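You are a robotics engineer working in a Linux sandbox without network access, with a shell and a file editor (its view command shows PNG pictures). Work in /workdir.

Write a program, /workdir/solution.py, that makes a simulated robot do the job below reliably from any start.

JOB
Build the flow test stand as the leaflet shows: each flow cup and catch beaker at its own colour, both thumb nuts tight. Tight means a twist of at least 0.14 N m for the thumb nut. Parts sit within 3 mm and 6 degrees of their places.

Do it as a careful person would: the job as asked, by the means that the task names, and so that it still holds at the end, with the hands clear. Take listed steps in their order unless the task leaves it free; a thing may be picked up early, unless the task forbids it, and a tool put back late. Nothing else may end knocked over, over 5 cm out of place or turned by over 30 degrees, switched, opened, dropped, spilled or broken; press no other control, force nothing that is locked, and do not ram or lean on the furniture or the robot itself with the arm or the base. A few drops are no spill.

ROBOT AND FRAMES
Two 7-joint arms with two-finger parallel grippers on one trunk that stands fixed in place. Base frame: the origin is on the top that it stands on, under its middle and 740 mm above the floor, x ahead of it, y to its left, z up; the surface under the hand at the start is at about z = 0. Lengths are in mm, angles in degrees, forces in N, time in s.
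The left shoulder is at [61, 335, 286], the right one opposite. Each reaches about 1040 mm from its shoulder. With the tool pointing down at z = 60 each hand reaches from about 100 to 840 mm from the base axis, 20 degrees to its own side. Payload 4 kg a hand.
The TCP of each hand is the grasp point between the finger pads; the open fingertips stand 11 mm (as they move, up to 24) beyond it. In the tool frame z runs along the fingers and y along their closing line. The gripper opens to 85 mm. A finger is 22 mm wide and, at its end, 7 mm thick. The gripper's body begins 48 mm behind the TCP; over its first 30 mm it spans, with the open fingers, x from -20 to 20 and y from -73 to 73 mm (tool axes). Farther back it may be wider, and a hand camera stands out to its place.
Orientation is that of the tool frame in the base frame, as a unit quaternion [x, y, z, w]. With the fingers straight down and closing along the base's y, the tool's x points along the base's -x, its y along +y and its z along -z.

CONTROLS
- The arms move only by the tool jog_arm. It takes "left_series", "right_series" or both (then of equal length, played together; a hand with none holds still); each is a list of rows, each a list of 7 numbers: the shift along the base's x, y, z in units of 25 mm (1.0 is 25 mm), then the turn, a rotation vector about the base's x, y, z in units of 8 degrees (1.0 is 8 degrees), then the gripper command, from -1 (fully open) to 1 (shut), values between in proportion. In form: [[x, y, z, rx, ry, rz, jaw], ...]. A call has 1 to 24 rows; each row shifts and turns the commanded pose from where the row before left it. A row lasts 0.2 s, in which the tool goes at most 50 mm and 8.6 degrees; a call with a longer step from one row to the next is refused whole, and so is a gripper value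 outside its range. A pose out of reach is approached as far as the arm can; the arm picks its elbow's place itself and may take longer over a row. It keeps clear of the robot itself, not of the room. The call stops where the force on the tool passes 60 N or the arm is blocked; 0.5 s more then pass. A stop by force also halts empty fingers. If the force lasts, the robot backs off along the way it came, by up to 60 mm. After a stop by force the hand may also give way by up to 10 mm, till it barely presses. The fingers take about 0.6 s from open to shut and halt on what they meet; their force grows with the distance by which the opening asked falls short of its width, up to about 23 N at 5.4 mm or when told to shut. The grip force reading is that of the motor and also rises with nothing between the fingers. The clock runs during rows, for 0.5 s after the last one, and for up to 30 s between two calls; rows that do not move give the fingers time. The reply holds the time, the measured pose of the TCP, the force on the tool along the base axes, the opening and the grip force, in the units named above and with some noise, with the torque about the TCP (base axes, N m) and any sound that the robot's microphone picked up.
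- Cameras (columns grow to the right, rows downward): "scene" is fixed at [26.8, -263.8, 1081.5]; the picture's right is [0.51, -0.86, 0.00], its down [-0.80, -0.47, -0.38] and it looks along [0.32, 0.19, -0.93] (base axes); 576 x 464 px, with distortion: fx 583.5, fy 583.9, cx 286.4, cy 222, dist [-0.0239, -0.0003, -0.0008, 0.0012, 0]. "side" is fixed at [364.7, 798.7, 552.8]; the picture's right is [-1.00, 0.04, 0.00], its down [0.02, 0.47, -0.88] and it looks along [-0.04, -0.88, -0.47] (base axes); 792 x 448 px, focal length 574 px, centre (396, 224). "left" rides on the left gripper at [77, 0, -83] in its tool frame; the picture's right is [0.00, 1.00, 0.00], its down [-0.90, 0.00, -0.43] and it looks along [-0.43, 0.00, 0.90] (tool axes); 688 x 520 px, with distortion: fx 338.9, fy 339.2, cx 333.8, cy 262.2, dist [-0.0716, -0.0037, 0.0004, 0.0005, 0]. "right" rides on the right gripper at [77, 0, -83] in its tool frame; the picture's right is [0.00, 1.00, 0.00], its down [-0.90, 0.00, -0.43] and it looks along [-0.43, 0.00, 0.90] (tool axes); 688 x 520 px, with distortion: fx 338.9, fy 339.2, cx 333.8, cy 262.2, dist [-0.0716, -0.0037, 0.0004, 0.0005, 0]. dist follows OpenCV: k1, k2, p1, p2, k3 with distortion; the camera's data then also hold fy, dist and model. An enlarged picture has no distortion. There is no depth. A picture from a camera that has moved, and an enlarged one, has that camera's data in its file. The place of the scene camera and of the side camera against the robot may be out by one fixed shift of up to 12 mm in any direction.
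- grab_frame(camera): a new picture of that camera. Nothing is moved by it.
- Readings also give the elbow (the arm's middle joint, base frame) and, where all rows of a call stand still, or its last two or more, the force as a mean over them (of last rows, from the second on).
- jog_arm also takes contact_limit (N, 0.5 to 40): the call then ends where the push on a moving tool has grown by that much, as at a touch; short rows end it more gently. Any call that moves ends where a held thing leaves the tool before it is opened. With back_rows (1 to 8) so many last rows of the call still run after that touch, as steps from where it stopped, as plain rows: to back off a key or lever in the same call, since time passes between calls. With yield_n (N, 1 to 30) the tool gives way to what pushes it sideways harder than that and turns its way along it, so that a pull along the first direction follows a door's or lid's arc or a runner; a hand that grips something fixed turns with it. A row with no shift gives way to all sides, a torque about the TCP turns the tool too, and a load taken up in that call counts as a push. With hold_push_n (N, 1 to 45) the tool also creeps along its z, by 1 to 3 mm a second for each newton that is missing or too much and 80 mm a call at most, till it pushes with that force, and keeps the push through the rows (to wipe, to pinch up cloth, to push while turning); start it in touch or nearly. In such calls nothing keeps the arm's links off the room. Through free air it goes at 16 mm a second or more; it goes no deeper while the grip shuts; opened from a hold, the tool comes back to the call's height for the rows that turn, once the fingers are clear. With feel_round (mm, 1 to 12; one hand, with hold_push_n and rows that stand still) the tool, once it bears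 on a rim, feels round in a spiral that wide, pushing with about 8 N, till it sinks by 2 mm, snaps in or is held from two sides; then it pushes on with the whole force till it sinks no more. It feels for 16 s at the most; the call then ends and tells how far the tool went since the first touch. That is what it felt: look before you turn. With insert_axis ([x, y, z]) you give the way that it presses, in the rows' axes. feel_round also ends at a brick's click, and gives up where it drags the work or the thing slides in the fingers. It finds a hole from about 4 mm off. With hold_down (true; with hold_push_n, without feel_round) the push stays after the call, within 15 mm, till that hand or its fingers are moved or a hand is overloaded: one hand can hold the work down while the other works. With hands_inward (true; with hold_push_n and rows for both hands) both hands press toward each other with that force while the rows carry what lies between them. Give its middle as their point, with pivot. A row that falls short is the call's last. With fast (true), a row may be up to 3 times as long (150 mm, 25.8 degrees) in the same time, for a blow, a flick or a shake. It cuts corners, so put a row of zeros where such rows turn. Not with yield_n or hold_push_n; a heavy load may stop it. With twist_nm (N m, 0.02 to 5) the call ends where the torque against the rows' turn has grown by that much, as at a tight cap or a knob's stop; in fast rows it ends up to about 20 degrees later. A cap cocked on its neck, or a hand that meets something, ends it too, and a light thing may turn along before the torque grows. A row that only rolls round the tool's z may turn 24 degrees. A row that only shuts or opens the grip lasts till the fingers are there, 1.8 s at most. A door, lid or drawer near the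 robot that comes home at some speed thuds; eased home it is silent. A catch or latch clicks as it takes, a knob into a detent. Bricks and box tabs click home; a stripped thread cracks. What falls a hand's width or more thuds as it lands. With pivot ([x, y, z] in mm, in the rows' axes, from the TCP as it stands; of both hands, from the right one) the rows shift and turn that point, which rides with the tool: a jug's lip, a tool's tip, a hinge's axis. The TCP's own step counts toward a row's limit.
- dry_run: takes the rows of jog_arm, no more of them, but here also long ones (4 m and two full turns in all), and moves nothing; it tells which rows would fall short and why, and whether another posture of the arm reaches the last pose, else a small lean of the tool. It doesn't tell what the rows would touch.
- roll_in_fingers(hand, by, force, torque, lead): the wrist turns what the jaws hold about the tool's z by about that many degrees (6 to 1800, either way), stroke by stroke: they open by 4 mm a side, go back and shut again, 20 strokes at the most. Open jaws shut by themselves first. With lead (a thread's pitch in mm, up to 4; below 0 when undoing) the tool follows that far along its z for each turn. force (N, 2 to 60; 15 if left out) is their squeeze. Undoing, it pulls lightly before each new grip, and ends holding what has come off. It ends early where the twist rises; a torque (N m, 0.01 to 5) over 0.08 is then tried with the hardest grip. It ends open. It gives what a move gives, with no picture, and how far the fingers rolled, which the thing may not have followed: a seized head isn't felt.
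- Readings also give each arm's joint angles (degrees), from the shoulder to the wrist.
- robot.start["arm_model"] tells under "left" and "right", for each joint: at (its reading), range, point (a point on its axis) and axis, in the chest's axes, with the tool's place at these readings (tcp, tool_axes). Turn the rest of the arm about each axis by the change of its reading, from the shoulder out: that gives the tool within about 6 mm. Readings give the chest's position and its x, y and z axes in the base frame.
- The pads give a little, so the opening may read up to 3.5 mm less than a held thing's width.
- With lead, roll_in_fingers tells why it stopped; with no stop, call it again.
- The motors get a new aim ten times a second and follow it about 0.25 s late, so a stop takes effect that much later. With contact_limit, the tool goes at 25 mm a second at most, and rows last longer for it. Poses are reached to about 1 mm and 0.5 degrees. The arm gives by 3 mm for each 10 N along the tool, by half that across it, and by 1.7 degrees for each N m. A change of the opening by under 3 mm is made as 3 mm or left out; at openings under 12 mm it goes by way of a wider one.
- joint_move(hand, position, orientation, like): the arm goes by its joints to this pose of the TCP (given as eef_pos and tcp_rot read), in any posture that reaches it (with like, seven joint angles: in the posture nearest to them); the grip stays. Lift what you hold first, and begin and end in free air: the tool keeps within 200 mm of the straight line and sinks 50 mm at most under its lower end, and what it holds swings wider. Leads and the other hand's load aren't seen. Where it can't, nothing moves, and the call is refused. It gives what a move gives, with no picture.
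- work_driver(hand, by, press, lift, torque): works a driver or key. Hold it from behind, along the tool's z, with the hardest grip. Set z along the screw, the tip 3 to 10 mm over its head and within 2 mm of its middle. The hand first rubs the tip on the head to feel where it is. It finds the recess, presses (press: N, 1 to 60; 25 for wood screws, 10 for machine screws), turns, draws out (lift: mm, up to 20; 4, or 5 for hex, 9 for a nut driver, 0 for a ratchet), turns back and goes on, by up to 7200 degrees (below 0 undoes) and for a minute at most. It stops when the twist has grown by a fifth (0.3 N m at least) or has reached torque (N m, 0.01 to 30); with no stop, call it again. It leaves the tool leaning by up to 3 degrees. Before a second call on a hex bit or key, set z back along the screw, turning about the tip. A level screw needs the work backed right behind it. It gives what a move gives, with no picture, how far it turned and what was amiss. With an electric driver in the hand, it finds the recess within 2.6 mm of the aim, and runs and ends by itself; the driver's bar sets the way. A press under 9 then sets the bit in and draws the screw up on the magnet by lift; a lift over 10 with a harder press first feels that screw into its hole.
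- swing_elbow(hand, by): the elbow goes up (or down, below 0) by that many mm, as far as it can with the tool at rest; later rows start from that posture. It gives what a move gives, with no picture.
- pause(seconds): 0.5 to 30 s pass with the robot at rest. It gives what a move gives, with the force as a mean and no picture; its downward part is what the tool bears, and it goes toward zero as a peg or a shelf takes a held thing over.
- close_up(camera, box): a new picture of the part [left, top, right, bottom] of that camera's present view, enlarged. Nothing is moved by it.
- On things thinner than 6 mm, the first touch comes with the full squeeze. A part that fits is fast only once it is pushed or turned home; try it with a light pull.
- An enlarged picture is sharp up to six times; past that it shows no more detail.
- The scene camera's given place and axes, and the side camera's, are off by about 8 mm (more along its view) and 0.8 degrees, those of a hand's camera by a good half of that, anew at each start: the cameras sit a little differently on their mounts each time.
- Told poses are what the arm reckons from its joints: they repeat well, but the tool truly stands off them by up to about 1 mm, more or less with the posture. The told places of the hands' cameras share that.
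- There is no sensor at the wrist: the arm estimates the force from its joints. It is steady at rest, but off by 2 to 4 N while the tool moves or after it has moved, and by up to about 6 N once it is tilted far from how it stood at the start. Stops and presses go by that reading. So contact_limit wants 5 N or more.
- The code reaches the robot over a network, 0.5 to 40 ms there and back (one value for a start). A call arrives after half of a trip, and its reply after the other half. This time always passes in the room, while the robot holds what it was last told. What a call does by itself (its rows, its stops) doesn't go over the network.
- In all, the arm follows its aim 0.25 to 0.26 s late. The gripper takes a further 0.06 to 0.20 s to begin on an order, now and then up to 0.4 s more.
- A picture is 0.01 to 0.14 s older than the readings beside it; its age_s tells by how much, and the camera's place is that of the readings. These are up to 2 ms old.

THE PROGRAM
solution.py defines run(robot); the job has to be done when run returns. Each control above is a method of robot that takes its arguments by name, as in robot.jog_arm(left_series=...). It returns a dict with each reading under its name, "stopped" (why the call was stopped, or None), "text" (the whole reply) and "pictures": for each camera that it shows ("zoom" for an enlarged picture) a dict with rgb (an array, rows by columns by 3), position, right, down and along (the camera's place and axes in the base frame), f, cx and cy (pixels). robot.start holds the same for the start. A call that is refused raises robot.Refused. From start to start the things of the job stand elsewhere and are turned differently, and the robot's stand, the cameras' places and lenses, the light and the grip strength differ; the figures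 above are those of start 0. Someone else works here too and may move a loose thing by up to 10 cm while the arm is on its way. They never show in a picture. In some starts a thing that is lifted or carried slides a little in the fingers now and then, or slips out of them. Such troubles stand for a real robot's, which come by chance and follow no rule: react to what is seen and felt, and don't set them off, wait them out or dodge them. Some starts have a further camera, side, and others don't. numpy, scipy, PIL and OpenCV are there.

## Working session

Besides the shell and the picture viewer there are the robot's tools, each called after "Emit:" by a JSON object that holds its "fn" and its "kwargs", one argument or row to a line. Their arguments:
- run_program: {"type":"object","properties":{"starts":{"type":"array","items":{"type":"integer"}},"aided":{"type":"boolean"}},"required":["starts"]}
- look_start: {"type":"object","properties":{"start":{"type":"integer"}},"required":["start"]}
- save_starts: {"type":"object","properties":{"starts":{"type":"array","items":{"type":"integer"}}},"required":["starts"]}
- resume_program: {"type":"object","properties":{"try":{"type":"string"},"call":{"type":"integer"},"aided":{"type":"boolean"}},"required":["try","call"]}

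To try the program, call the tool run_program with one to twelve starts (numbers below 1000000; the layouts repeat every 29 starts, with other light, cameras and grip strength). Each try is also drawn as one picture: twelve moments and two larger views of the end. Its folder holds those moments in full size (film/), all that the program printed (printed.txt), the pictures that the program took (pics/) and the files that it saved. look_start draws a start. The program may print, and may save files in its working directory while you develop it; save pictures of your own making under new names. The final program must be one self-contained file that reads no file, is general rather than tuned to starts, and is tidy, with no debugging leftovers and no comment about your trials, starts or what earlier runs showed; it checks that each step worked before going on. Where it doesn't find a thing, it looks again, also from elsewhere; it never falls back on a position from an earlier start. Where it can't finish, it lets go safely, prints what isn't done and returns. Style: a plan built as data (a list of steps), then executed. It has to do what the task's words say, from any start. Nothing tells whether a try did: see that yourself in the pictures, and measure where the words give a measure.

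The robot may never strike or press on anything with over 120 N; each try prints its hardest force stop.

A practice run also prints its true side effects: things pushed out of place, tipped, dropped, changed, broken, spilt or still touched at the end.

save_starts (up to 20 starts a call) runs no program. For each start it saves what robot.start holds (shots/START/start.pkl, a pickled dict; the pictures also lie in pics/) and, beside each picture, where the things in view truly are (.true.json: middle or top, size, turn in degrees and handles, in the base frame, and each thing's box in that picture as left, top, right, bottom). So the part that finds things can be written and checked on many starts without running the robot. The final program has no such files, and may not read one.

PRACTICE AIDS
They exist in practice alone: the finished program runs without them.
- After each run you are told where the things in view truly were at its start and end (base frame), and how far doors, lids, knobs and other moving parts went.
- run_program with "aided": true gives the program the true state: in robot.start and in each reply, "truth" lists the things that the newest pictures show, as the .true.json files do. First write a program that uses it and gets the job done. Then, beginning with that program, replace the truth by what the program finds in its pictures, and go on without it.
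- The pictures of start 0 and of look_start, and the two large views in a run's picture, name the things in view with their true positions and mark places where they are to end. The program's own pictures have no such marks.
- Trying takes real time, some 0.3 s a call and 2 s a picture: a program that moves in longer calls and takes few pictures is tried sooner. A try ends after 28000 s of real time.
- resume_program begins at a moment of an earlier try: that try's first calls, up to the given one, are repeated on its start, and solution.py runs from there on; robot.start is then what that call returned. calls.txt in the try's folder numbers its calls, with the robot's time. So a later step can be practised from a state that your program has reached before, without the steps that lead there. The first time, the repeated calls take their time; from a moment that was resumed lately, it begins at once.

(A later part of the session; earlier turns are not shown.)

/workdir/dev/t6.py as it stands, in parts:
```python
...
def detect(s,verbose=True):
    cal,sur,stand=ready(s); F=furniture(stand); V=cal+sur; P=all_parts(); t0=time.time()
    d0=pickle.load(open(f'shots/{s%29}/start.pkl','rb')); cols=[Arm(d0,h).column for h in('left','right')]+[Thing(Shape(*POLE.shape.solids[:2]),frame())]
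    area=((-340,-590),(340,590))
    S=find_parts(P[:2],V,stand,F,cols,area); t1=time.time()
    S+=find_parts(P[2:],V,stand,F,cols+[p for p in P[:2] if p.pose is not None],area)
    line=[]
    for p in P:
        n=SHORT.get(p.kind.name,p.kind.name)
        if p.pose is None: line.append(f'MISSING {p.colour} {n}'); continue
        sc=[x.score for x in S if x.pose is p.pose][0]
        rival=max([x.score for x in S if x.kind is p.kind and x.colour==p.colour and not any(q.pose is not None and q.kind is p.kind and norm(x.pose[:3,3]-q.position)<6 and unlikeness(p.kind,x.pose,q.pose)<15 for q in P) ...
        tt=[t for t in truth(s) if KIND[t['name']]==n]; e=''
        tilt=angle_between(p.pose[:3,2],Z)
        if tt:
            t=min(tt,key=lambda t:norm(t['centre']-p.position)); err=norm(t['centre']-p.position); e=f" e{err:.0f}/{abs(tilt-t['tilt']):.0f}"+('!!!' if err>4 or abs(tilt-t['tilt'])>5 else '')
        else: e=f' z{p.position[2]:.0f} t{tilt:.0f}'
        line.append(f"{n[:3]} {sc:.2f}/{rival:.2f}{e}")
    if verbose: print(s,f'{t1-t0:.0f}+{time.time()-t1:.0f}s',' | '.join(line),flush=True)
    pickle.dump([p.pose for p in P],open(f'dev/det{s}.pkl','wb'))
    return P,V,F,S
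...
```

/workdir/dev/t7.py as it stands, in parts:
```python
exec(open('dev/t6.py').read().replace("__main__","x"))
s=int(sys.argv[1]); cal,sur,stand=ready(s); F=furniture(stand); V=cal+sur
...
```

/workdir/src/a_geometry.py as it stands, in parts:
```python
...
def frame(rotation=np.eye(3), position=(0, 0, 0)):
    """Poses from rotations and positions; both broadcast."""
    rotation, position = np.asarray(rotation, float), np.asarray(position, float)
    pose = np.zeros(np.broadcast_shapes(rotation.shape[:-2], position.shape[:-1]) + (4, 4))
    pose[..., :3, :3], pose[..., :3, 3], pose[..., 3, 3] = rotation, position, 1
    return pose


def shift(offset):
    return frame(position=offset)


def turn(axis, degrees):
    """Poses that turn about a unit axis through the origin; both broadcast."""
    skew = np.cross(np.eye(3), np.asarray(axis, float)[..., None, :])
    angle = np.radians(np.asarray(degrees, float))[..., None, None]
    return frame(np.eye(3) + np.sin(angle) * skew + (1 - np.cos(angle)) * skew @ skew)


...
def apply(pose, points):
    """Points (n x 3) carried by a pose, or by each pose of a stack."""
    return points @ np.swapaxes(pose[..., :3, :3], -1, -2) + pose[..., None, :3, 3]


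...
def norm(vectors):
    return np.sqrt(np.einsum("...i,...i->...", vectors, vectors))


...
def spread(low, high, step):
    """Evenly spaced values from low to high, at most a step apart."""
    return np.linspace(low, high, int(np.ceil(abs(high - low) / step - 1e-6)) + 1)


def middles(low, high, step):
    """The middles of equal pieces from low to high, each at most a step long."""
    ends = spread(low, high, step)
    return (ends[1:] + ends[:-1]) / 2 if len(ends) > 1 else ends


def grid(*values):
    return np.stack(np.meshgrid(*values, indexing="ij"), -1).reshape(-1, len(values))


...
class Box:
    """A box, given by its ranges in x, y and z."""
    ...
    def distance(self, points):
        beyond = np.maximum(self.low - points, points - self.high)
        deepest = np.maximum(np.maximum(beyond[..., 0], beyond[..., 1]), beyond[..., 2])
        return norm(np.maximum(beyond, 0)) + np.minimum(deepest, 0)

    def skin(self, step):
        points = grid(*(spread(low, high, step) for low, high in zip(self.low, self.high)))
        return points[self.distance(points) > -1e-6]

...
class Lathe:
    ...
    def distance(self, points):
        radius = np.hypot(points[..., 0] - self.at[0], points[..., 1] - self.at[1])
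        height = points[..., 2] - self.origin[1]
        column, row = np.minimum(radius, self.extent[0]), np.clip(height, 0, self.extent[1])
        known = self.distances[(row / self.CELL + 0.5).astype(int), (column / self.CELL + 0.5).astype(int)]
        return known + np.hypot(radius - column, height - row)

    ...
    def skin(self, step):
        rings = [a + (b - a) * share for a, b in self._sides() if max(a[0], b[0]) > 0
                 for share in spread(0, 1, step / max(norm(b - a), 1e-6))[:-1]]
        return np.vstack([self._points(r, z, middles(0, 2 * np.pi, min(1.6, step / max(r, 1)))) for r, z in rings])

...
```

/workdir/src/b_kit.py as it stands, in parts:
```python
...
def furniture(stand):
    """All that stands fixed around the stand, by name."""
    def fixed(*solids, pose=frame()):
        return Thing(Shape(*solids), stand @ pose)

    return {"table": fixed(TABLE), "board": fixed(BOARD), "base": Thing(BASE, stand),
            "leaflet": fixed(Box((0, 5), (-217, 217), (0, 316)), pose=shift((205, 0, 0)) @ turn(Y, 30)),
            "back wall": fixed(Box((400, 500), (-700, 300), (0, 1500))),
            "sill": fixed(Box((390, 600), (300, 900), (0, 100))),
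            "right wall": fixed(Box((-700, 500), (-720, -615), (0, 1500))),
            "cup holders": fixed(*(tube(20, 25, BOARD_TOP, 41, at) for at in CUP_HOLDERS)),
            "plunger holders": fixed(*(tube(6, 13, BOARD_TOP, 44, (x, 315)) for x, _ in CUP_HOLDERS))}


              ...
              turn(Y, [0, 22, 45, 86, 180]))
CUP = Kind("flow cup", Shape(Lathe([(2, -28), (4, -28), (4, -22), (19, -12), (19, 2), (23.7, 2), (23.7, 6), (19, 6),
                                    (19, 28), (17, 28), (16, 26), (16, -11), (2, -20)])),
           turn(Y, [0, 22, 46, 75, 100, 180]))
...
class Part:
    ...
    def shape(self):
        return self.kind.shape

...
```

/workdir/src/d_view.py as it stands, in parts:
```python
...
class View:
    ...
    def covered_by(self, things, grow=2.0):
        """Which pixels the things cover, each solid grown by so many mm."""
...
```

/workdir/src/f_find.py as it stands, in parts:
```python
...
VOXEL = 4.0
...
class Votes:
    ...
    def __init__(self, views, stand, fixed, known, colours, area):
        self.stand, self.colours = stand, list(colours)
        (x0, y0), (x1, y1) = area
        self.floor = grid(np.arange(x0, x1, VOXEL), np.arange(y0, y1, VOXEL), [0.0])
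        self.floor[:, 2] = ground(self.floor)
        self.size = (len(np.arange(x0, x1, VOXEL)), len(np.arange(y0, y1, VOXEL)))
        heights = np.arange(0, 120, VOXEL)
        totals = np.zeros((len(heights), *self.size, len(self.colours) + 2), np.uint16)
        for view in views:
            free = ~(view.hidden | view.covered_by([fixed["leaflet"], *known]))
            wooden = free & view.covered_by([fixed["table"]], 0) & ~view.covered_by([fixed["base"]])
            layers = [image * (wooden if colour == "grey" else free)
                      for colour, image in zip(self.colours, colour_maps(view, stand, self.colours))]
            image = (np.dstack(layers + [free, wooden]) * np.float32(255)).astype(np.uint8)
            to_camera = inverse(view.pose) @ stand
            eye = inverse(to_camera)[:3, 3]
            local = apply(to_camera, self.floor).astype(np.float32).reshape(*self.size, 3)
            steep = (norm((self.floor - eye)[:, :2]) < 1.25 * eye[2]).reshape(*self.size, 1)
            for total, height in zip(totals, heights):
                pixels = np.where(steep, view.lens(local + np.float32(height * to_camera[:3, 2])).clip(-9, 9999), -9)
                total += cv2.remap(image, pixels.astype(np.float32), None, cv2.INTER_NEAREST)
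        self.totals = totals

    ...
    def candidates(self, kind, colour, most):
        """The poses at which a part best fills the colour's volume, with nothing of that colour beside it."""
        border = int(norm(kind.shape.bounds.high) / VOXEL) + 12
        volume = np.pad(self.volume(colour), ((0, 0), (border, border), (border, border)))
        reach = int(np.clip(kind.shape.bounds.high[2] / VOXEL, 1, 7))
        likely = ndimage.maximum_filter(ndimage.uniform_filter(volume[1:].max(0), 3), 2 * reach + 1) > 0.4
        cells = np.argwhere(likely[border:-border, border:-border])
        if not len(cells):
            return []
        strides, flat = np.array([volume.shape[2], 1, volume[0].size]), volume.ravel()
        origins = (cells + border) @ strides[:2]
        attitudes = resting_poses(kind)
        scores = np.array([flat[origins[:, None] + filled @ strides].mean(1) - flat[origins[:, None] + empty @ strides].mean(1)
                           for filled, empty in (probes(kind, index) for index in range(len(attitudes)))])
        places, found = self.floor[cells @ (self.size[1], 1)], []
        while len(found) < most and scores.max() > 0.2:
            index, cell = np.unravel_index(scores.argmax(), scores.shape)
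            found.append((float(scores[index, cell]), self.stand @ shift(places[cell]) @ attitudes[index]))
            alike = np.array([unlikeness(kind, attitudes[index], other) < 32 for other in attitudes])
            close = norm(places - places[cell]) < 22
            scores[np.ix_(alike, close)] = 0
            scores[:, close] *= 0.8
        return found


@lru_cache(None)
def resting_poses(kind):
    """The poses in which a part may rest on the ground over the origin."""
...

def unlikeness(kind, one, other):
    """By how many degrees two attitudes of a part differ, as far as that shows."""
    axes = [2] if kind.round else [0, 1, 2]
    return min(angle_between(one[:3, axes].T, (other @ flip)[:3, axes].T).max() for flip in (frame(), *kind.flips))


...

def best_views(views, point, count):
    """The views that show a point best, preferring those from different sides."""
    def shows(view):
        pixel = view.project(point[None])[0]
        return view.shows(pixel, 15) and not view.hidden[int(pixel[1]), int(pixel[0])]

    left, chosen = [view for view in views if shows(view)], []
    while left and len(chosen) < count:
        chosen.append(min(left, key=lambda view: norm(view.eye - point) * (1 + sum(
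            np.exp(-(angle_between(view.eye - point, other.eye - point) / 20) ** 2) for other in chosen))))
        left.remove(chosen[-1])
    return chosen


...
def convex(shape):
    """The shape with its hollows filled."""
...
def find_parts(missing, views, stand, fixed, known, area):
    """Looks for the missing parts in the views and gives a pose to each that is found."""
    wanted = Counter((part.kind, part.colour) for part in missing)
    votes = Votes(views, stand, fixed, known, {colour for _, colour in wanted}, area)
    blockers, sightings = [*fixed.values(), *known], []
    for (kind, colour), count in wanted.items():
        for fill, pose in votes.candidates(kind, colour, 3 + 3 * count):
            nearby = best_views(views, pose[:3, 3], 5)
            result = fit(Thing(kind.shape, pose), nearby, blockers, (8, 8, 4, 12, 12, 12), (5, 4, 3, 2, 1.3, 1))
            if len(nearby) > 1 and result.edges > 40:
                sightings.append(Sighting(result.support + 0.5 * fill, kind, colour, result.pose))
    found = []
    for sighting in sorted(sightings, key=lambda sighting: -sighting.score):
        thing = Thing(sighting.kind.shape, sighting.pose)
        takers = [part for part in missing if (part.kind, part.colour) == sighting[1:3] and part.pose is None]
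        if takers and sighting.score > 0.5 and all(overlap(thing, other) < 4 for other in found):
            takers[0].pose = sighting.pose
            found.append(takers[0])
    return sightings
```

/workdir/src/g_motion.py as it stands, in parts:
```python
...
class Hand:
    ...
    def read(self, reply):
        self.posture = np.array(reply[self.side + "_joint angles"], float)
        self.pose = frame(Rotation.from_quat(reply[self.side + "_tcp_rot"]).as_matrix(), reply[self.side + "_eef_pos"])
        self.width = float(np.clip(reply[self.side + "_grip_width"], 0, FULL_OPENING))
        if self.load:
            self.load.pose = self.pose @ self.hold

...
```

View /workdir/m0.png

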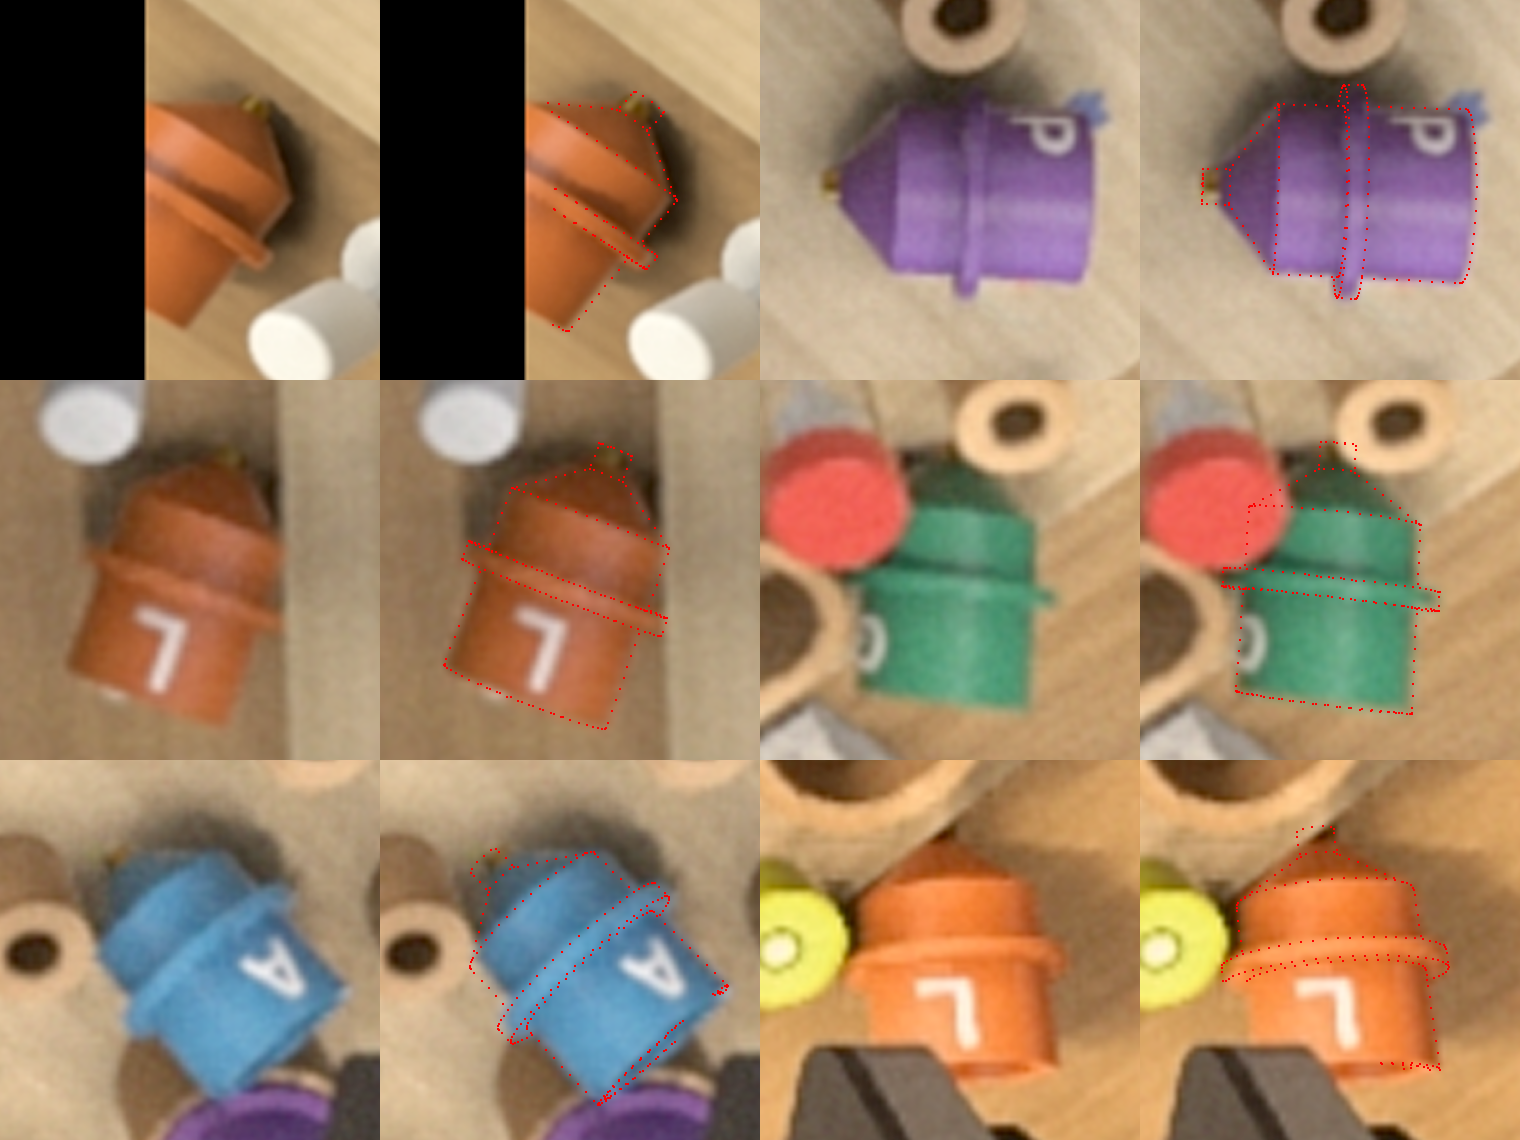

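```bash
cd /workdir && python3 - <<'E'
s=open('src/b_kit.py').read()
s=s.replace('''[(2, -28), (4, -28), (4, -22), (19, -12), (19, 2), (23.7, 2), (23.7, 6), (19, 6),
                                    (19, 28), (17, 28), (16, 26), (16, -11), (2, -20)]''','''[(2, -28), (3.2, -28), (3.2, -24), (19, -12), (19, 2), (23.7, 2), (23.7, 5), (19, 5),
                                    (19, 28), (17, 28), (16, 26), (16, -11), (2, -21)]''')
s=s.replace('''            "back wall"''','''            "leaflet's foot": fixed(Box((205, 400), (-217, 217), (0, 4))),
            "back wall"''')
open('src/b_kit.py','w').write(s)
s=open('src/f_find.py').read()
s=s.replace('''~view.covered_by([fixed["base"]])''','''~view.covered_by([fixed["base"], fixed["leaflet's foot"]])''')
i=s.index("        attitudes = resting_poses(kind)"); j=s.index("def unlikeness")
s=s[:i]+'''        places, scores = self.floor[cells @ (self.size[1], 1)], []
        for rest in range(len(kind.rests)):
            scores.append(np.array([flat[origins[:, None] + filled @ strides].mean(1)
                                    - flat[origins[:, None] + empty @ strides].mean(1)
                                    for _, filled, empty in resting_poses(kind, rest)]))
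        best, found = np.max([score.max(0) for score in scores], 0), []
        for _ in range(most):
            if best.max() < 0.2:
                break
            close = norm(places - places[best.argmax()]) < 10 + 0.6 * kind.shape.bounds.high.max()
            for rest, score in enumerate(scores):
                index, cell = np.unravel_index((score * close).argmax(), score.shape)
                if score[index, cell] > 0.6 * best.max():
                    pose = self.stand @ shift(places[cell]) @ resting_poses(kind, rest)[index][0]
                    found.append((float(score[index, cell]), pose))
            best[close] = 0
        return found


@lru_cache(None)
def resting_poses(kind, rest):
    """For each heading of a part that rests over the origin: its pose, voxels that it colours and voxels beside it."""
    step = np.clip(np.degrees(7 / kind.shape.bounds.high.max()), 3, 30)
    lowest = apply(frame(kind.rests[rest, :3, :3]), kind.shape.skin(3))[:, 2].min()
    solid = convex(kind.painted or kind.shape)
    core = grid(*(middles(low, high, 3) for low, high in zip(solid.bounds.low, solid.bounds.high)))
    core = core[solid.distance(core, 1) < -1]
    poses = []
    for pose in turn(Z, spread(0, 360, step)) @ shift(-lowest * Z) @ kind.rests[rest]:
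        if all(unlikeness(kind, pose, other) > step / 2 for other in poses):
            poses.append(pose)
    return [(pose, *probes(apply(pose, core), kind.mirrors)) for pose in poses]


def probes(points, only_top):
    """A sample of the voxels that points lie in, and of voxels beside them."""
    filled = np.rint(points[points[:, 2] > points[:, 2].max() - (1 if only_top else 999)] / VOXEL).astype(int)
    roof = np.full((100, 100), -1)
    np.maximum.at(roof, tuple((filled[:, :2] + 50).T), filled[:, 2])
    apart, nearest = ndimage.distance_transform_edt(roof < 0, return_indices=True)
    beside = (apart > 2.2) & (apart < 3.3)
    empty = np.column_stack([np.argwhere(beside) - 50, roof[tuple(nearest[:, beside])]])
    return [voxels[np.random.default_rng(0).permutation(len(voxels))[:count]] for voxels, count in ((filled, 130), (empty, 50))]


'''+s[j:]
i=s.index("@lru_cache(None)\ndef probes(kind, index)"); j=s.index("def best_views")
s=s[:i]+s[j:]
s=s.replace("votes.candidates(kind, colour, 3 + 3 * count)","votes.candidates(kind, colour, count + 2)")
open('src/f_find.py','w').write(s)
s=open('dev/t6.py').read()
s=s.replace("S=find_parts(P[:2],V,stand,F,cols,area); t1=time.time()","S=find_parts(P[1:2],V,stand,F,cols,area); S+=find_parts(P[:1],V,stand,F,cols+P[1:2],area); t1=time.time()")
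open('dev/t6.py','w').write(s)
E
python3 dev/t6.py 0 1 2 & python3 dev/t6.py 3 4 9; wait
```

```text
0 5+13s pla 0.79/0.33 e4/1 | bri 1.13/0.74 e3/1 | bea 1.01/0.81 e3/2 | bea 0.93/0.69 e2/1 | bea 0.98/0.96 e3/1 | bea 0.95/0.80 e3/2 | cup 0.89/0.76 e3/3 | cup 0.87/0.71 e3/4 | cup 0.99/0.73 e3/2 | cup 0.90/0.75 e3/4 | leg 1.11/1.06 e3/0 | leg 1.06/1.06 e23/2!!! | thu 1.08/1.03 z19 t10 | thu 1.08/1.03 z18 t3 | plu 1.11/0.95 e3/0 | plu 1.11/0.95 e2/0 | plu 1.10/0.95 e2/0 | plu 0.96/0.95 e4/1!!! | san 1.03/0.66 z48 t1 | lev 1.16/1.13 z11 t3
3 5+13s pla 0.92/0.45 e1/1 | bri 1.20/0.77 e1/0 | bea 1.03/0.83 e0/0 | bea 0.74/0.74 e4/145!!! | bea 1.04/0.92 e1/1 | bea 1.07/0.88 e1/1 | cup 1.07/0.75 e2/0 | cup 1.01/0.70 e2/1 | cup 1.01/0.73 e2/0 | cup 0.94/0.70 e1/4 | leg 1.17/1.10 e1/0 | leg 1.14/1.10 e0/0 | thu 1.19/1.08 z17 t7 | thu 1.12/1.08 z17 t2 | plu 1.03/0.94 e1/1 | plu 1.02/0.94 e1/1 | plu 0.99/0.94 e1/1 | plu 0.95/0.94 e2/1 | san 1.09/0.64 z47 t0 | lev 1.11/1.10 z20 t177
4 3+11s pla 0.94/0.71 e1/0 | bri 1.19/0.77 e1/0 | bea 1.06/0.83 e1/1 | bea 0.99/0.76 e1/1 | bea 1.02/0.83 e0/1 | bea 1.05/0.88 e1/0 | cup 0.96/0.79 e2/3 | cup 1.01/0.81 e2/1 | cup 0.96/0.81 e2/1 | cup 1.04/0.74 e1/1 | leg 1.13/0.45 e1/0 | MISSING grey leg | thu 1.19/1.07 z18 t5 | thu 1.16/1.07 z18 t3 | plu 0.99/0.95 e3/0 | plu 0.98/0.95 e2/1 | plu 0.97/0.95 e3/1 | plu 0.96/0.95 e3/1 | san 0.99/0.61 z46 t1 | lev 1.18/1.16 z10 t4
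1 4+12s pla 0.84/0.39 e1/1 | bri 1.19/0.78 e1/0 | bea 1.03/0.87 e1/1 | bea 0.90/0.75 e1/1 | bea 0.82/1.01 e2/1 | bea 1.00/0.81 e1/1 | cup 1.14/0.77 e2/1 | cup 0.96/0.75 e2/1 | cup 1.12/0.76 e3/3 | cup 0.96/0.84 e1/1 | leg 1.12/0.49 e2/0 | leg 0.75/0.49 e7/1!!! | thu 1.13/1.09 z17 t2 | thu 1.11/1.09 z17 t3 | plu 1.15/0.95 e2/0 | plu 1.10/0.95 e2/0 | plu 1.07/0.95 e2/0 | plu 1.00/0.95 e3/2 | san 1.06/0.60 z47 t0 | lev 1.07/1.04 z10 t175
9 4+11s MISSING grey plate | bri 1.09/0.71 e2/0 | bea 1.08/0.83 e1/1 | bea 0.85/1.00 e2/6!!! | bea 0.99/0.88 e1/0 | bea 1.01/0.81 e1/1 | cup 0.87/0.80 e5/4!!! | cup 1.06/0.76 e3/1 | cup 0.86/0.78 e2/1 | cup 0.89/0.76 e3/6!!! | leg 1.26/1.14 e1/0 | leg 1.18/1.14 e21/0!!! | thu 1.20/1.11 z17 t3 | thu 1.16/1.11 z17 t1 | plu 1.11/0.98 e2/0 | plu 1.09/0.98 e3/2 | plu 1.07/0.98 e3/2 | plu 1.00/0.98 e2/1 | san 0.92/0.65 z47 t0 | lev 1.10/1.08 z8 t174
2 4+12s pla 0.62/0.35 e44/3!!! | bri 1.09/0.73 e2/0 | bea 1.05/0.83 e2/1 | bea 0.94/0.90 e1/2 | bea 0.99/0.89 e2/1 | bea 1.05/0.80 e1/0 | cup 1.06/0.81 e1/0 | cup 1.01/0.81 e2/1 | cup 0.86/0.70 e1/11!!! | cup 0.97/0.73 e2/1 | leg 1.18/0.34 e1/0 | leg 1.13/0.34 e2/0 | thu 1.13/1.02 z17 t4 | thu 1.12/1.02 z17 t4 | plu 1.15/0.82 e1/0 | plu 1.06/0.82 e2/1 | plu 0.99/0.82 e2/2 | plu 0.99/0.82 e2/2 | san 0.95/0.63 z48 t0 | lev 1.07/1.06 z19 t3
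```

```bash
cd /workdir && wc -l src/*.py dev/*.py && cat src/a_geometry.py src/b_kit.py
```

```text
  272 src/a_geometry.py
  115 src/b_kit.py
  114 src/c_arm.py
   96 src/d_view.py
  115 src/e_fit.py
  190 src/f_find.py
  229 src/g_motion.py
   54 dev/ba.py
   15 dev/ba2.py
   29 dev/collect.py
   14 dev/e1.py
   43 dev/e2.py
   33 dev/e3.py
   39 dev/e4.py
   21 dev/e5.py
   11 dev/e6.py
   14 dev/fake.py
   54 dev/lib.py
   16 dev/m5.py
   39 dev/meas1.py
   14 dev/meas2.py
   30 dev/rect.py
   24 dev/t.py
   14 dev/t1.py
    6 dev/t2.py
    5 dev/t3.py
    6 dev/t4.py
   22 dev/t5.py
   27 dev/t6.py
   12 dev/t7.py
   23 dev/t8.py
   55 dev/xlib.py
 1751 total
"""Builds the flow test stand from its loose parts.

Every part and fixture is modelled as a few boxes and turned solids. The same models serve to find
the parts in the pictures of the hand cameras and to keep the arms clear of everything. PLAN lists
the steps of the leaflet; run() works through it and checks each step before it begins the next.
Lengths are in mm and angles in degrees. A pose is a 4 x 4 matrix in the robot's base frame.
"""
from collections import Counter, namedtuple
from dataclasses import dataclass, field
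from functools import cached_property, lru_cache
from itertools import product

import cv2
import numpy as np
from scipy import ndimage
from scipy.optimize import least_squares
from scipy.sparse.csgraph import dijkstra
from scipy.spatial.transform import Rotation


# ---------------------------------------------------------------------------------------------
# Poses and solids
# ---------------------------------------------------------------------------------------------

X, Y, Z = np.eye(3)


def frame(rotation=np.eye(3), position=(0, 0, 0)):
    """Poses from rotations and positions; both broadcast."""
    rotation, position = np.asarray(rotation, float), np.asarray(position, float)
    pose = np.zeros(np.broadcast_shapes(rotation.shape[:-2], position.shape[:-1]) + (4, 4))
    pose[..., :3, :3], pose[..., :3, 3], pose[..., 3, 3] = rotation, position, 1
    return pose


def shift(offset):
    return frame(position=offset)


def turn(axis, degrees):
    """Poses that turn about a unit axis through the origin; both broadcast."""
    skew = np.cross(np.eye(3), np.asarray(axis, float)[..., None, :])
    angle = np.radians(np.asarray(degrees, float))[..., None, None]
    return frame(np.eye(3) + np.sin(angle) * skew + (1 - np.cos(angle)) * skew @ skew)


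def inverse(pose):
    back = np.swapaxes(pose[..., :3, :3], -1, -2)
    return frame(back, -(back @ pose[..., :3, 3:])[..., 0])


def apply(pose, points):
    """Points (n x 3) carried by a pose, or by each pose of a stack."""
    return points @ np.swapaxes(pose[..., :3, :3], -1, -2) + pose[..., None, :3, 3]


def displaced(pose, motion):
    """The pose shifted by motion[:3] and turned about its own origin by the rotation vector motion[3:]."""
    return frame(Rotation.from_rotvec(motion[3:], degrees=True).as_matrix() @ pose[:3, :3], pose[:3, 3] + motion[:3])


def motion_between(start, end):
    """The motion with which displaced() takes one pose to another."""
    turned = Rotation.from_matrix(end[:3, :3] @ start[:3, :3].T).as_rotvec(degrees=True)
    return np.concatenate([end[:3, 3] - start[:3, 3], turned])


def norm(vectors):
    return np.sqrt(np.einsum("...i,...i->...", vectors, vectors))


def unit(vectors):
    return vectors / np.maximum(norm(vectors), 1e-9)[..., None]


def angle_between(a, b):
    return np.degrees(np.arccos(np.clip(np.sum(unit(a) * unit(b), -1), -1, 1)))


def spread(low, high, step):
    """Evenly spaced values from low to high, at most a step apart."""
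    return np.linspace(low, high, int(np.ceil(abs(high - low) / step - 1e-6)) + 1)


def middles(low, high, step):
    """The middles of equal pieces from low to high, each at most a step long."""
    ends = spread(low, high, step)
    return (ends[1:] + ends[:-1]) / 2 if len(ends) > 1 else ends


def grid(*values):
    return np.stack(np.meshgrid(*values, indexing="ij"), -1).reshape(-1, len(values))


def within(columns, corners, margin):
    """The indices of the points, given as three rows of coordinates, that are near the box around the corners."""
    low, high = corners.min(0) - margin, corners.max(0) + margin
    near = np.flatnonzero((columns[1] >= low[1]) & (columns[1] <= high[1]))
    for axis in (0, 2):
        values = columns[axis][near]
        near = near[(values >= low[axis]) & (values <= high[axis])]
    return near


class Box:
    """A box, given by its ranges in x, y and z."""

    def __init__(self, x, y, z):
        self.low, self.high = np.sort(np.array([x, y, z], float)).T
        self.corners = grid(*zip(self.low, self.high))

    def distance(self, points):
        beyond = np.maximum(self.low - points, points - self.high)
        deepest = np.maximum(np.maximum(beyond[..., 0], beyond[..., 1]), beyond[..., 2])
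        return norm(np.maximum(beyond, 0)) + np.minimum(deepest, 0)

    def skin(self, step):
        points = grid(*(spread(low, high, step) for low, high in zip(self.low, self.high)))
        return points[self.distance(points) > -1e-6]

    def spheres(self):
        """Rows of centre and radius that fill the box."""
        radius = min(self.high - self.low) / 2
        centres = grid(*(spread(low + radius, high - radius, 1.5 * radius) for low, high in zip(self.low, self.high)))
        return np.vstack([np.insert(centres, 3, radius, 1), np.insert(self.corners, 3, 0, 1)])

    def outline(self, eye, step):
        """Points on the edges of the faces that look toward the eye, and the edges' directions."""
        points, tangents = [np.empty((0, 3))], [np.empty((0, 3))]
        for axis in np.flatnonzero(self.high - self.low > 2):
            others = [i for i in range(3) if i != axis]
            for corner in np.unique(self.corners[self.corners[:, axis] == self.low[axis]], axis=0):
                facing = [eye[i] < corner[i] == self.low[i] or eye[i] > corner[i] == self.high[i] for i in others]
                if any(facing):
                    along = middles(0, self.high[axis] - self.low[axis], step)
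                    points.append(corner + np.outer(along, np.eye(3)[axis]))
                    tangents.append(np.tile(np.eye(3)[axis], (len(along), 1)))
        return np.vstack(points), np.vstack(tangents)


class Lathe:
    """A solid turned about an upright axis; its section is a polygon of (radius, z), anticlockwise."""

    CELL, BORDER = 0.25, 6

    def __init__(self, section, at=(0, 0)):
        self.section, self.at = np.array(section, float), np.array([*at, 0.0])
        (_, bottom), (radius, top) = self.section.min(0), self.section.max(0)
        self.corners = Box((-radius, radius), (-radius, radius), (bottom, top)).corners + self.at
        self.origin = np.array([0, bottom - self.BORDER])
        self.extent = np.array([radius + self.BORDER, top + self.BORDER]) - self.origin
        filled = np.zeros(np.rint(self.extent[::-1] / self.CELL).astype(int) + 1, np.uint8)
        cv2.fillPoly(filled, [np.rint((self.section - self.origin) / self.CELL).astype(np.int32)], 1)
        inside = np.maximum(ndimage.distance_transform_edt(filled) - 1, 0)
        self.distances = (ndimage.distance_transform_edt(1 - filled) - inside) * self.CELL

    def distance(self, points):
        radius = np.hypot(points[..., 0] - self.at[0], points[..., 1] - self.at[1])
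        height = points[..., 2] - self.origin[1]
        column, row = np.minimum(radius, self.extent[0]), np.clip(height, 0, self.extent[1])
        known = self.distances[(row / self.CELL + 0.5).astype(int), (column / self.CELL + 0.5).astype(int)]
        return known + np.hypot(radius - column, height - row)

    def _points(self, radius, height, angle):
        return np.stack(np.broadcast_arrays(radius * np.cos(angle), radius * np.sin(angle), height), -1) + self.at

    def _sides(self):
        return zip(self.section, np.roll(self.section, -1, 0))

    def skin(self, step):
        rings = [a + (b - a) * share for a, b in self._sides() if max(a[0], b[0]) > 0
                 for share in spread(0, 1, step / max(norm(b - a), 1e-6))[:-1]]
        return np.vstack([self._points(r, z, middles(0, 2 * np.pi, min(1.6, step / max(r, 1)))) for r, z in rings])

    def outline(self, eye, step):
        """Points on the circular edges and on the silhouette from the eye, and their directions."""
        points, tangents = [np.empty((0, 3))], [np.empty((0, 3))]
        eye = eye - self.at
        for (r0, z0), (r1, z1) in self._sides():
            if r0 > 1:
                angle = middles(0, 2 * np.pi, step / r0)
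                points.append(self._points(r0, z0, angle))
                tangents.append(np.stack([-np.sin(angle), np.cos(angle), 0 * angle], -1))
            if z1 - z0 > 2:
                cosine = (r0 + (eye[2] - z0) * (r1 - r0) / (z1 - z0)) / max(np.hypot(eye[0], eye[1]), 1e-6)
                for side in (-1, 1) if abs(cosine) < 0.98 else ():
                    angle = np.arctan2(eye[1], eye[0]) + side * np.arccos(cosine)
                    start, end = self._points(r0, z0, angle), self._points(r1, z1, angle)
                    share = middles(0, 1, step / norm(end - start))
                    points.append(start + np.outer(share, end - start))
                    tangents.append(np.tile(unit(end - start), (len(share), 1)))
        return np.vstack(points), np.vstack(tangents)


class Balls:
    """A union of spheres."""

    def __init__(self, centres, radii):
        self.centres, self.radii = centres, radii
        self.corners = np.vstack([centres - radii[:, None], centres + radii[:, None]])

    def distance(self, points):
        return np.min([norm(points - centre) - radius for centre, radius in zip(self.centres, self.radii)], 0)


def tube(inner, outer, bottom, top, at=(0, 0)):
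    return Lathe([(inner, bottom), (outer, bottom), (outer, top), (inner, top)], at)


def circle(radius, z, at=(0, 0)):
    return Lathe([(radius, z)], at)


class Shape:
    """A union of solids. Its lines are further edges that can be seen on it but take up no room."""

    def __init__(self, *solids, lines=()):
        self.solids, self.lines = solids, tuple(lines)
        corners = np.vstack([solid.corners for solid in solids])
        self.bounds = Box(*zip(corners.min(0), corners.max(0)))

    def distance(self, points, horizon):
        """The distance of each point from the shape where that is under the horizon, else the horizon or more."""
        if len(self.solids) == 1:
            return self.solids[0].distance(points)
        distances, columns = np.full(len(points), float(horizon)), np.ascontiguousarray(points.T)
        for solid in self.solids:
            near = within(columns, solid.corners, horizon)
            if len(near):
                distances[near] = np.minimum(distances[near], solid.distance(points[near]))
        return distances

    @lru_cache(None)
    def skin(self, step):
        return np.vstack([solid.skin(step) for solid in self.solids])

    def outline(self, eye, step):
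        """The edge points that the shape itself does not hide from the eye, and their directions."""
        edges = [part.outline(eye, step) for part in self.solids + self.lines]
        points, tangents = (np.vstack(column) for column in zip(*edges))
        rays = points[:, None] + unit(eye - points)[:, None] * np.arange(1.2, 60, 1.2)[:, None]
        seen = self.distance(rays.reshape(-1, 3), 0).reshape(rays.shape[:2]).min(1) > -0.2
        return points[seen], tangents[seen]


@dataclass(eq=False)
class Thing:
    shape: Shape
    pose: np.ndarray

    @property
    def position(self):
        return self.pose[:3, 3]


def clearance(things, points, radii=0.0, horizon=30.0):
    """How far each point (or sphere) is from the nearest thing, counted up to the horizon."""
    radii = np.broadcast_to(radii, points.shape[:-1])
    gaps = np.full(radii.shape, float(horizon))
    for group in (radii <= 10, radii > 10):
        if group.any():
            centres, reach = points[group], horizon + radii[group].max()
            columns, distances = np.ascontiguousarray(centres.T), np.full(len(centres), reach)
            low, high = columns.min(1) - reach, columns.max(1) + reach
            for thing in things:
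                corners = apply(thing.pose, thing.shape.bounds.corners)
                if (corners.min(0) < high).all() and (corners.max(0) > low).all():
                    near = within(columns, corners, reach)
                    local = apply(inverse(thing.pose), centres[near])
                    distances[near] = np.minimum(distances[near], thing.shape.distance(local, reach))
            gaps[group] = np.minimum(distances - radii[group], horizon)
    return gaps


# ---------------------------------------------------------------------------------------------
# The kit. Places are given in the stand's frame: its origin lies on the table under the middle of
# the four rings, x points to the leaflet and y to the left. A part's frame has z up when built in.
# ---------------------------------------------------------------------------------------------

BOARD_TOP, BASE_TOP, BRIDGE_TOP = 9.0, 23.0, 123.0
STATIONS = {"purple": 87.0, "green": 29.0, "orange": -29.0, "blue": -87.0}
LEFT, RIGHT = 142.0, -142.0
SLOT_X, SQUARE_X, FRONT_RING_X = 44.8, -48.5, -64.4


def ring(inner, outer, height, at):
    top = BASE_TOP + height
    return Lathe([(inner, BASE_TOP), (outer, BASE_TOP), (outer, top), (inner + 1.8, top), (inner, top - 2.5)], at)


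def socket(y):
    z = (BASE_TOP, 38)
    return ([Box((side * 20.6, side * 24.35), (y - 12.3, y + 12.3), z) for side in (-1, 1)]
            + [Box((-24.35, 24.35), (y + side * 8.25, y + side * 12.3), z) for side in (-1, 1)])


def slot(side):
    z = (BASE_TOP, 38)
    return ([Box((SLOT_X + wall * 1.7, SLOT_X + wall * 6), (side * 70, side * 100.5), z) for wall in (-1, 1)]
            + [Box((SLOT_X - 6, SLOT_X + 6), (side * 100.5, side * 105), z)])


SLAB = Box((-90, 59.3), (-165, 165), (BOARD_TOP, BASE_TOP))
RINGS = {colour: ring(18.1, 22.85, 5, (0, y)) for colour, y in STATIONS.items()}
SQUARES = {colour: Box((SQUARE_X - 15, SQUARE_X + 15), (y - 15, y + 15), (BASE_TOP, BASE_TOP))
           for colour, y in STATIONS.items()}
BLACK_SEATS = [*socket(LEFT), *socket(RIGHT), *slot(1), *slot(-1),
               *(ring(15.15, 19.75, 6.5, (FRONT_RING_X, y)) for y in (LEFT, RIGHT))]
BASE = Shape(SLAB, *RINGS.values(), *BLACK_SEATS, lines=SQUARES.values())

TABLE = Box((-400, 400), (-600, 600), (-40, 0))
BOARD = Box((-144, 196), (-435, 435), (0, BOARD_TOP))
CUP_HOLDERS = [(x, 235.0) for x in (-89.0, -13.0, 63.0, 139.0)]
LEG_HOLDERS = [(45.0, -315.0), (135.0, -315.0)]


def furniture(stand):
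    """All that stands fixed around the stand, by name."""
    def fixed(*solids, pose=frame()):
        return Thing(Shape(*solids), stand @ pose)

    return {"table": fixed(TABLE), "board": fixed(BOARD), "base": Thing(BASE, stand),
            "leaflet": fixed(Box((0, 5), (-217, 217), (0, 316)), pose=shift((205, 0, 0)) @ turn(Y, 30)),
            "leaflet's foot": fixed(Box((205, 400), (-217, 217), (0, 4))),
            "back wall": fixed(Box((400, 500), (-700, 300), (0, 1500))),
            "sill": fixed(Box((390, 600), (300, 900), (0, 100))),
            "right wall": fixed(Box((-700, 500), (-720, -615), (0, 1500))),
            "cup holders": fixed(*(tube(20, 25, BOARD_TOP, 41, at) for at in CUP_HOLDERS)),
            "plunger holders": fixed(*(tube(6, 13, BOARD_TOP, 44, (x, 315)) for x, _ in CUP_HOLDERS))}


@dataclass(eq=False)
class Kind:
    """What is known of a kind of part.

    rests: the attitudes in which it may be found, up to a turn about the vertical.
    flips: the turns that leave it looking the same; a round part may also spin freely about its axis.
    painted: the solids that show its colour. A mirroring part shows it on its upper face alone.
    """
    name: str
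    shape: Shape
    rests: np.ndarray
    round: bool = True
    flips: tuple = ()
    painted: Shape = None
    mirrors: bool = False


BEAKER = Kind("catch beaker", Shape(Lathe([(0, -21), (17, -21), (19.7, 21), (18, 21), (15.5, -19), (0, -19)])),
              turn(Y, [0, 22, 45, 86, 180]))
CUP = Kind("flow cup", Shape(Lathe([(2, -28), (3.2, -28), (3.2, -24), (19, -12), (19, 2), (23.7, 2), (23.7, 5), (19, 5),
                                    (19, 28), (17, 28), (16, 26), (16, -11), (2, -21)])),
           turn(Y, [0, 22, 46, 75, 100, 180]))
PLUNGER = Kind("plunger", Shape(Lathe([(0, -37), (2, -37), (5, -33), (5, -29), (3, -29), (3, -7.5), (15.5, -7.5), (15.5, 1),
                                       (3, 1), (3, 19.5), (9, 19.5), (9, 37), (0, 37)])),
               turn(Y, [0, 20, 45, 70, 85, 100, 114, 180]),
               painted=Shape(tube(0, 15.5, -7.5, 1), tube(0, 9, 19.5, 37), tube(0, 4, -37, -29)))
LEG = Kind("leg", Shape(Box((-20, 20), (-8, 8), (-57, 35)), tube(0, 2.75, 35, 57)),
           np.array([frame(), turn(X, 90), turn(Y, 90)]), round=False, flips=(turn(Z, 180),),
           painted=Shape(Box((-20, 20), (-8, 8), (-57, 35))), mirrors=True)
BRIDGE = Kind("bridge", Shape(Box((-27, 27), (-158, 158), (-4, 4)),
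                              lines=[*(circle(19.65, 4, (0, y)) for y in STATIONS.values()),
                                     *(circle(3.65, 4, (0, y)) for y in (LEFT, RIGHT))]),
              np.array([frame(), shift(10 * Z)]), round=False, flips=(turn(Z, 180), turn(X, 180), turn(Y, 180)))
PLATE = Kind("ruled plate", Shape(Box((-1.5, 1.5), (-99.5, 99.5), (-35, 35))),
             turn(Y, [0, 90]), round=False, flips=(turn(Z, 180),))
NUT = Kind("thumb nut", Shape(tube(3.3, 12.7, -7.5, 7.5)), turn(Y, [0, 20, 90]), flips=(turn(X, 180),))
LEVEL = Kind("level", Shape(tube(0, 14.5, -6, 6), lines=[circle(4.9, 6)]), turn(Y, [0, 20, 90, 180]))
TIMER = Kind("sand timer", Shape(tube(0, 12.3, -37, -28), tube(0, 11, -28, 28), tube(0, 12.3, 28, 37)),
             turn(Y, [0, 20, 75, 90]), flips=(turn(X, 180),),
             painted=Shape(tube(0, 12.3, -37, -28), tube(0, 12.3, 28, 37)))


@dataclass(eq=False)
class Part:
    """A loose part. Its pose is None for as long as it has not been found."""
    kind: Kind
    colour: str
    pose: np.ndarray = None

    @property
    def shape(self):
        return self.kind.shape

    @property
    def position(self):
        return self.pose[:3, 3]
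```

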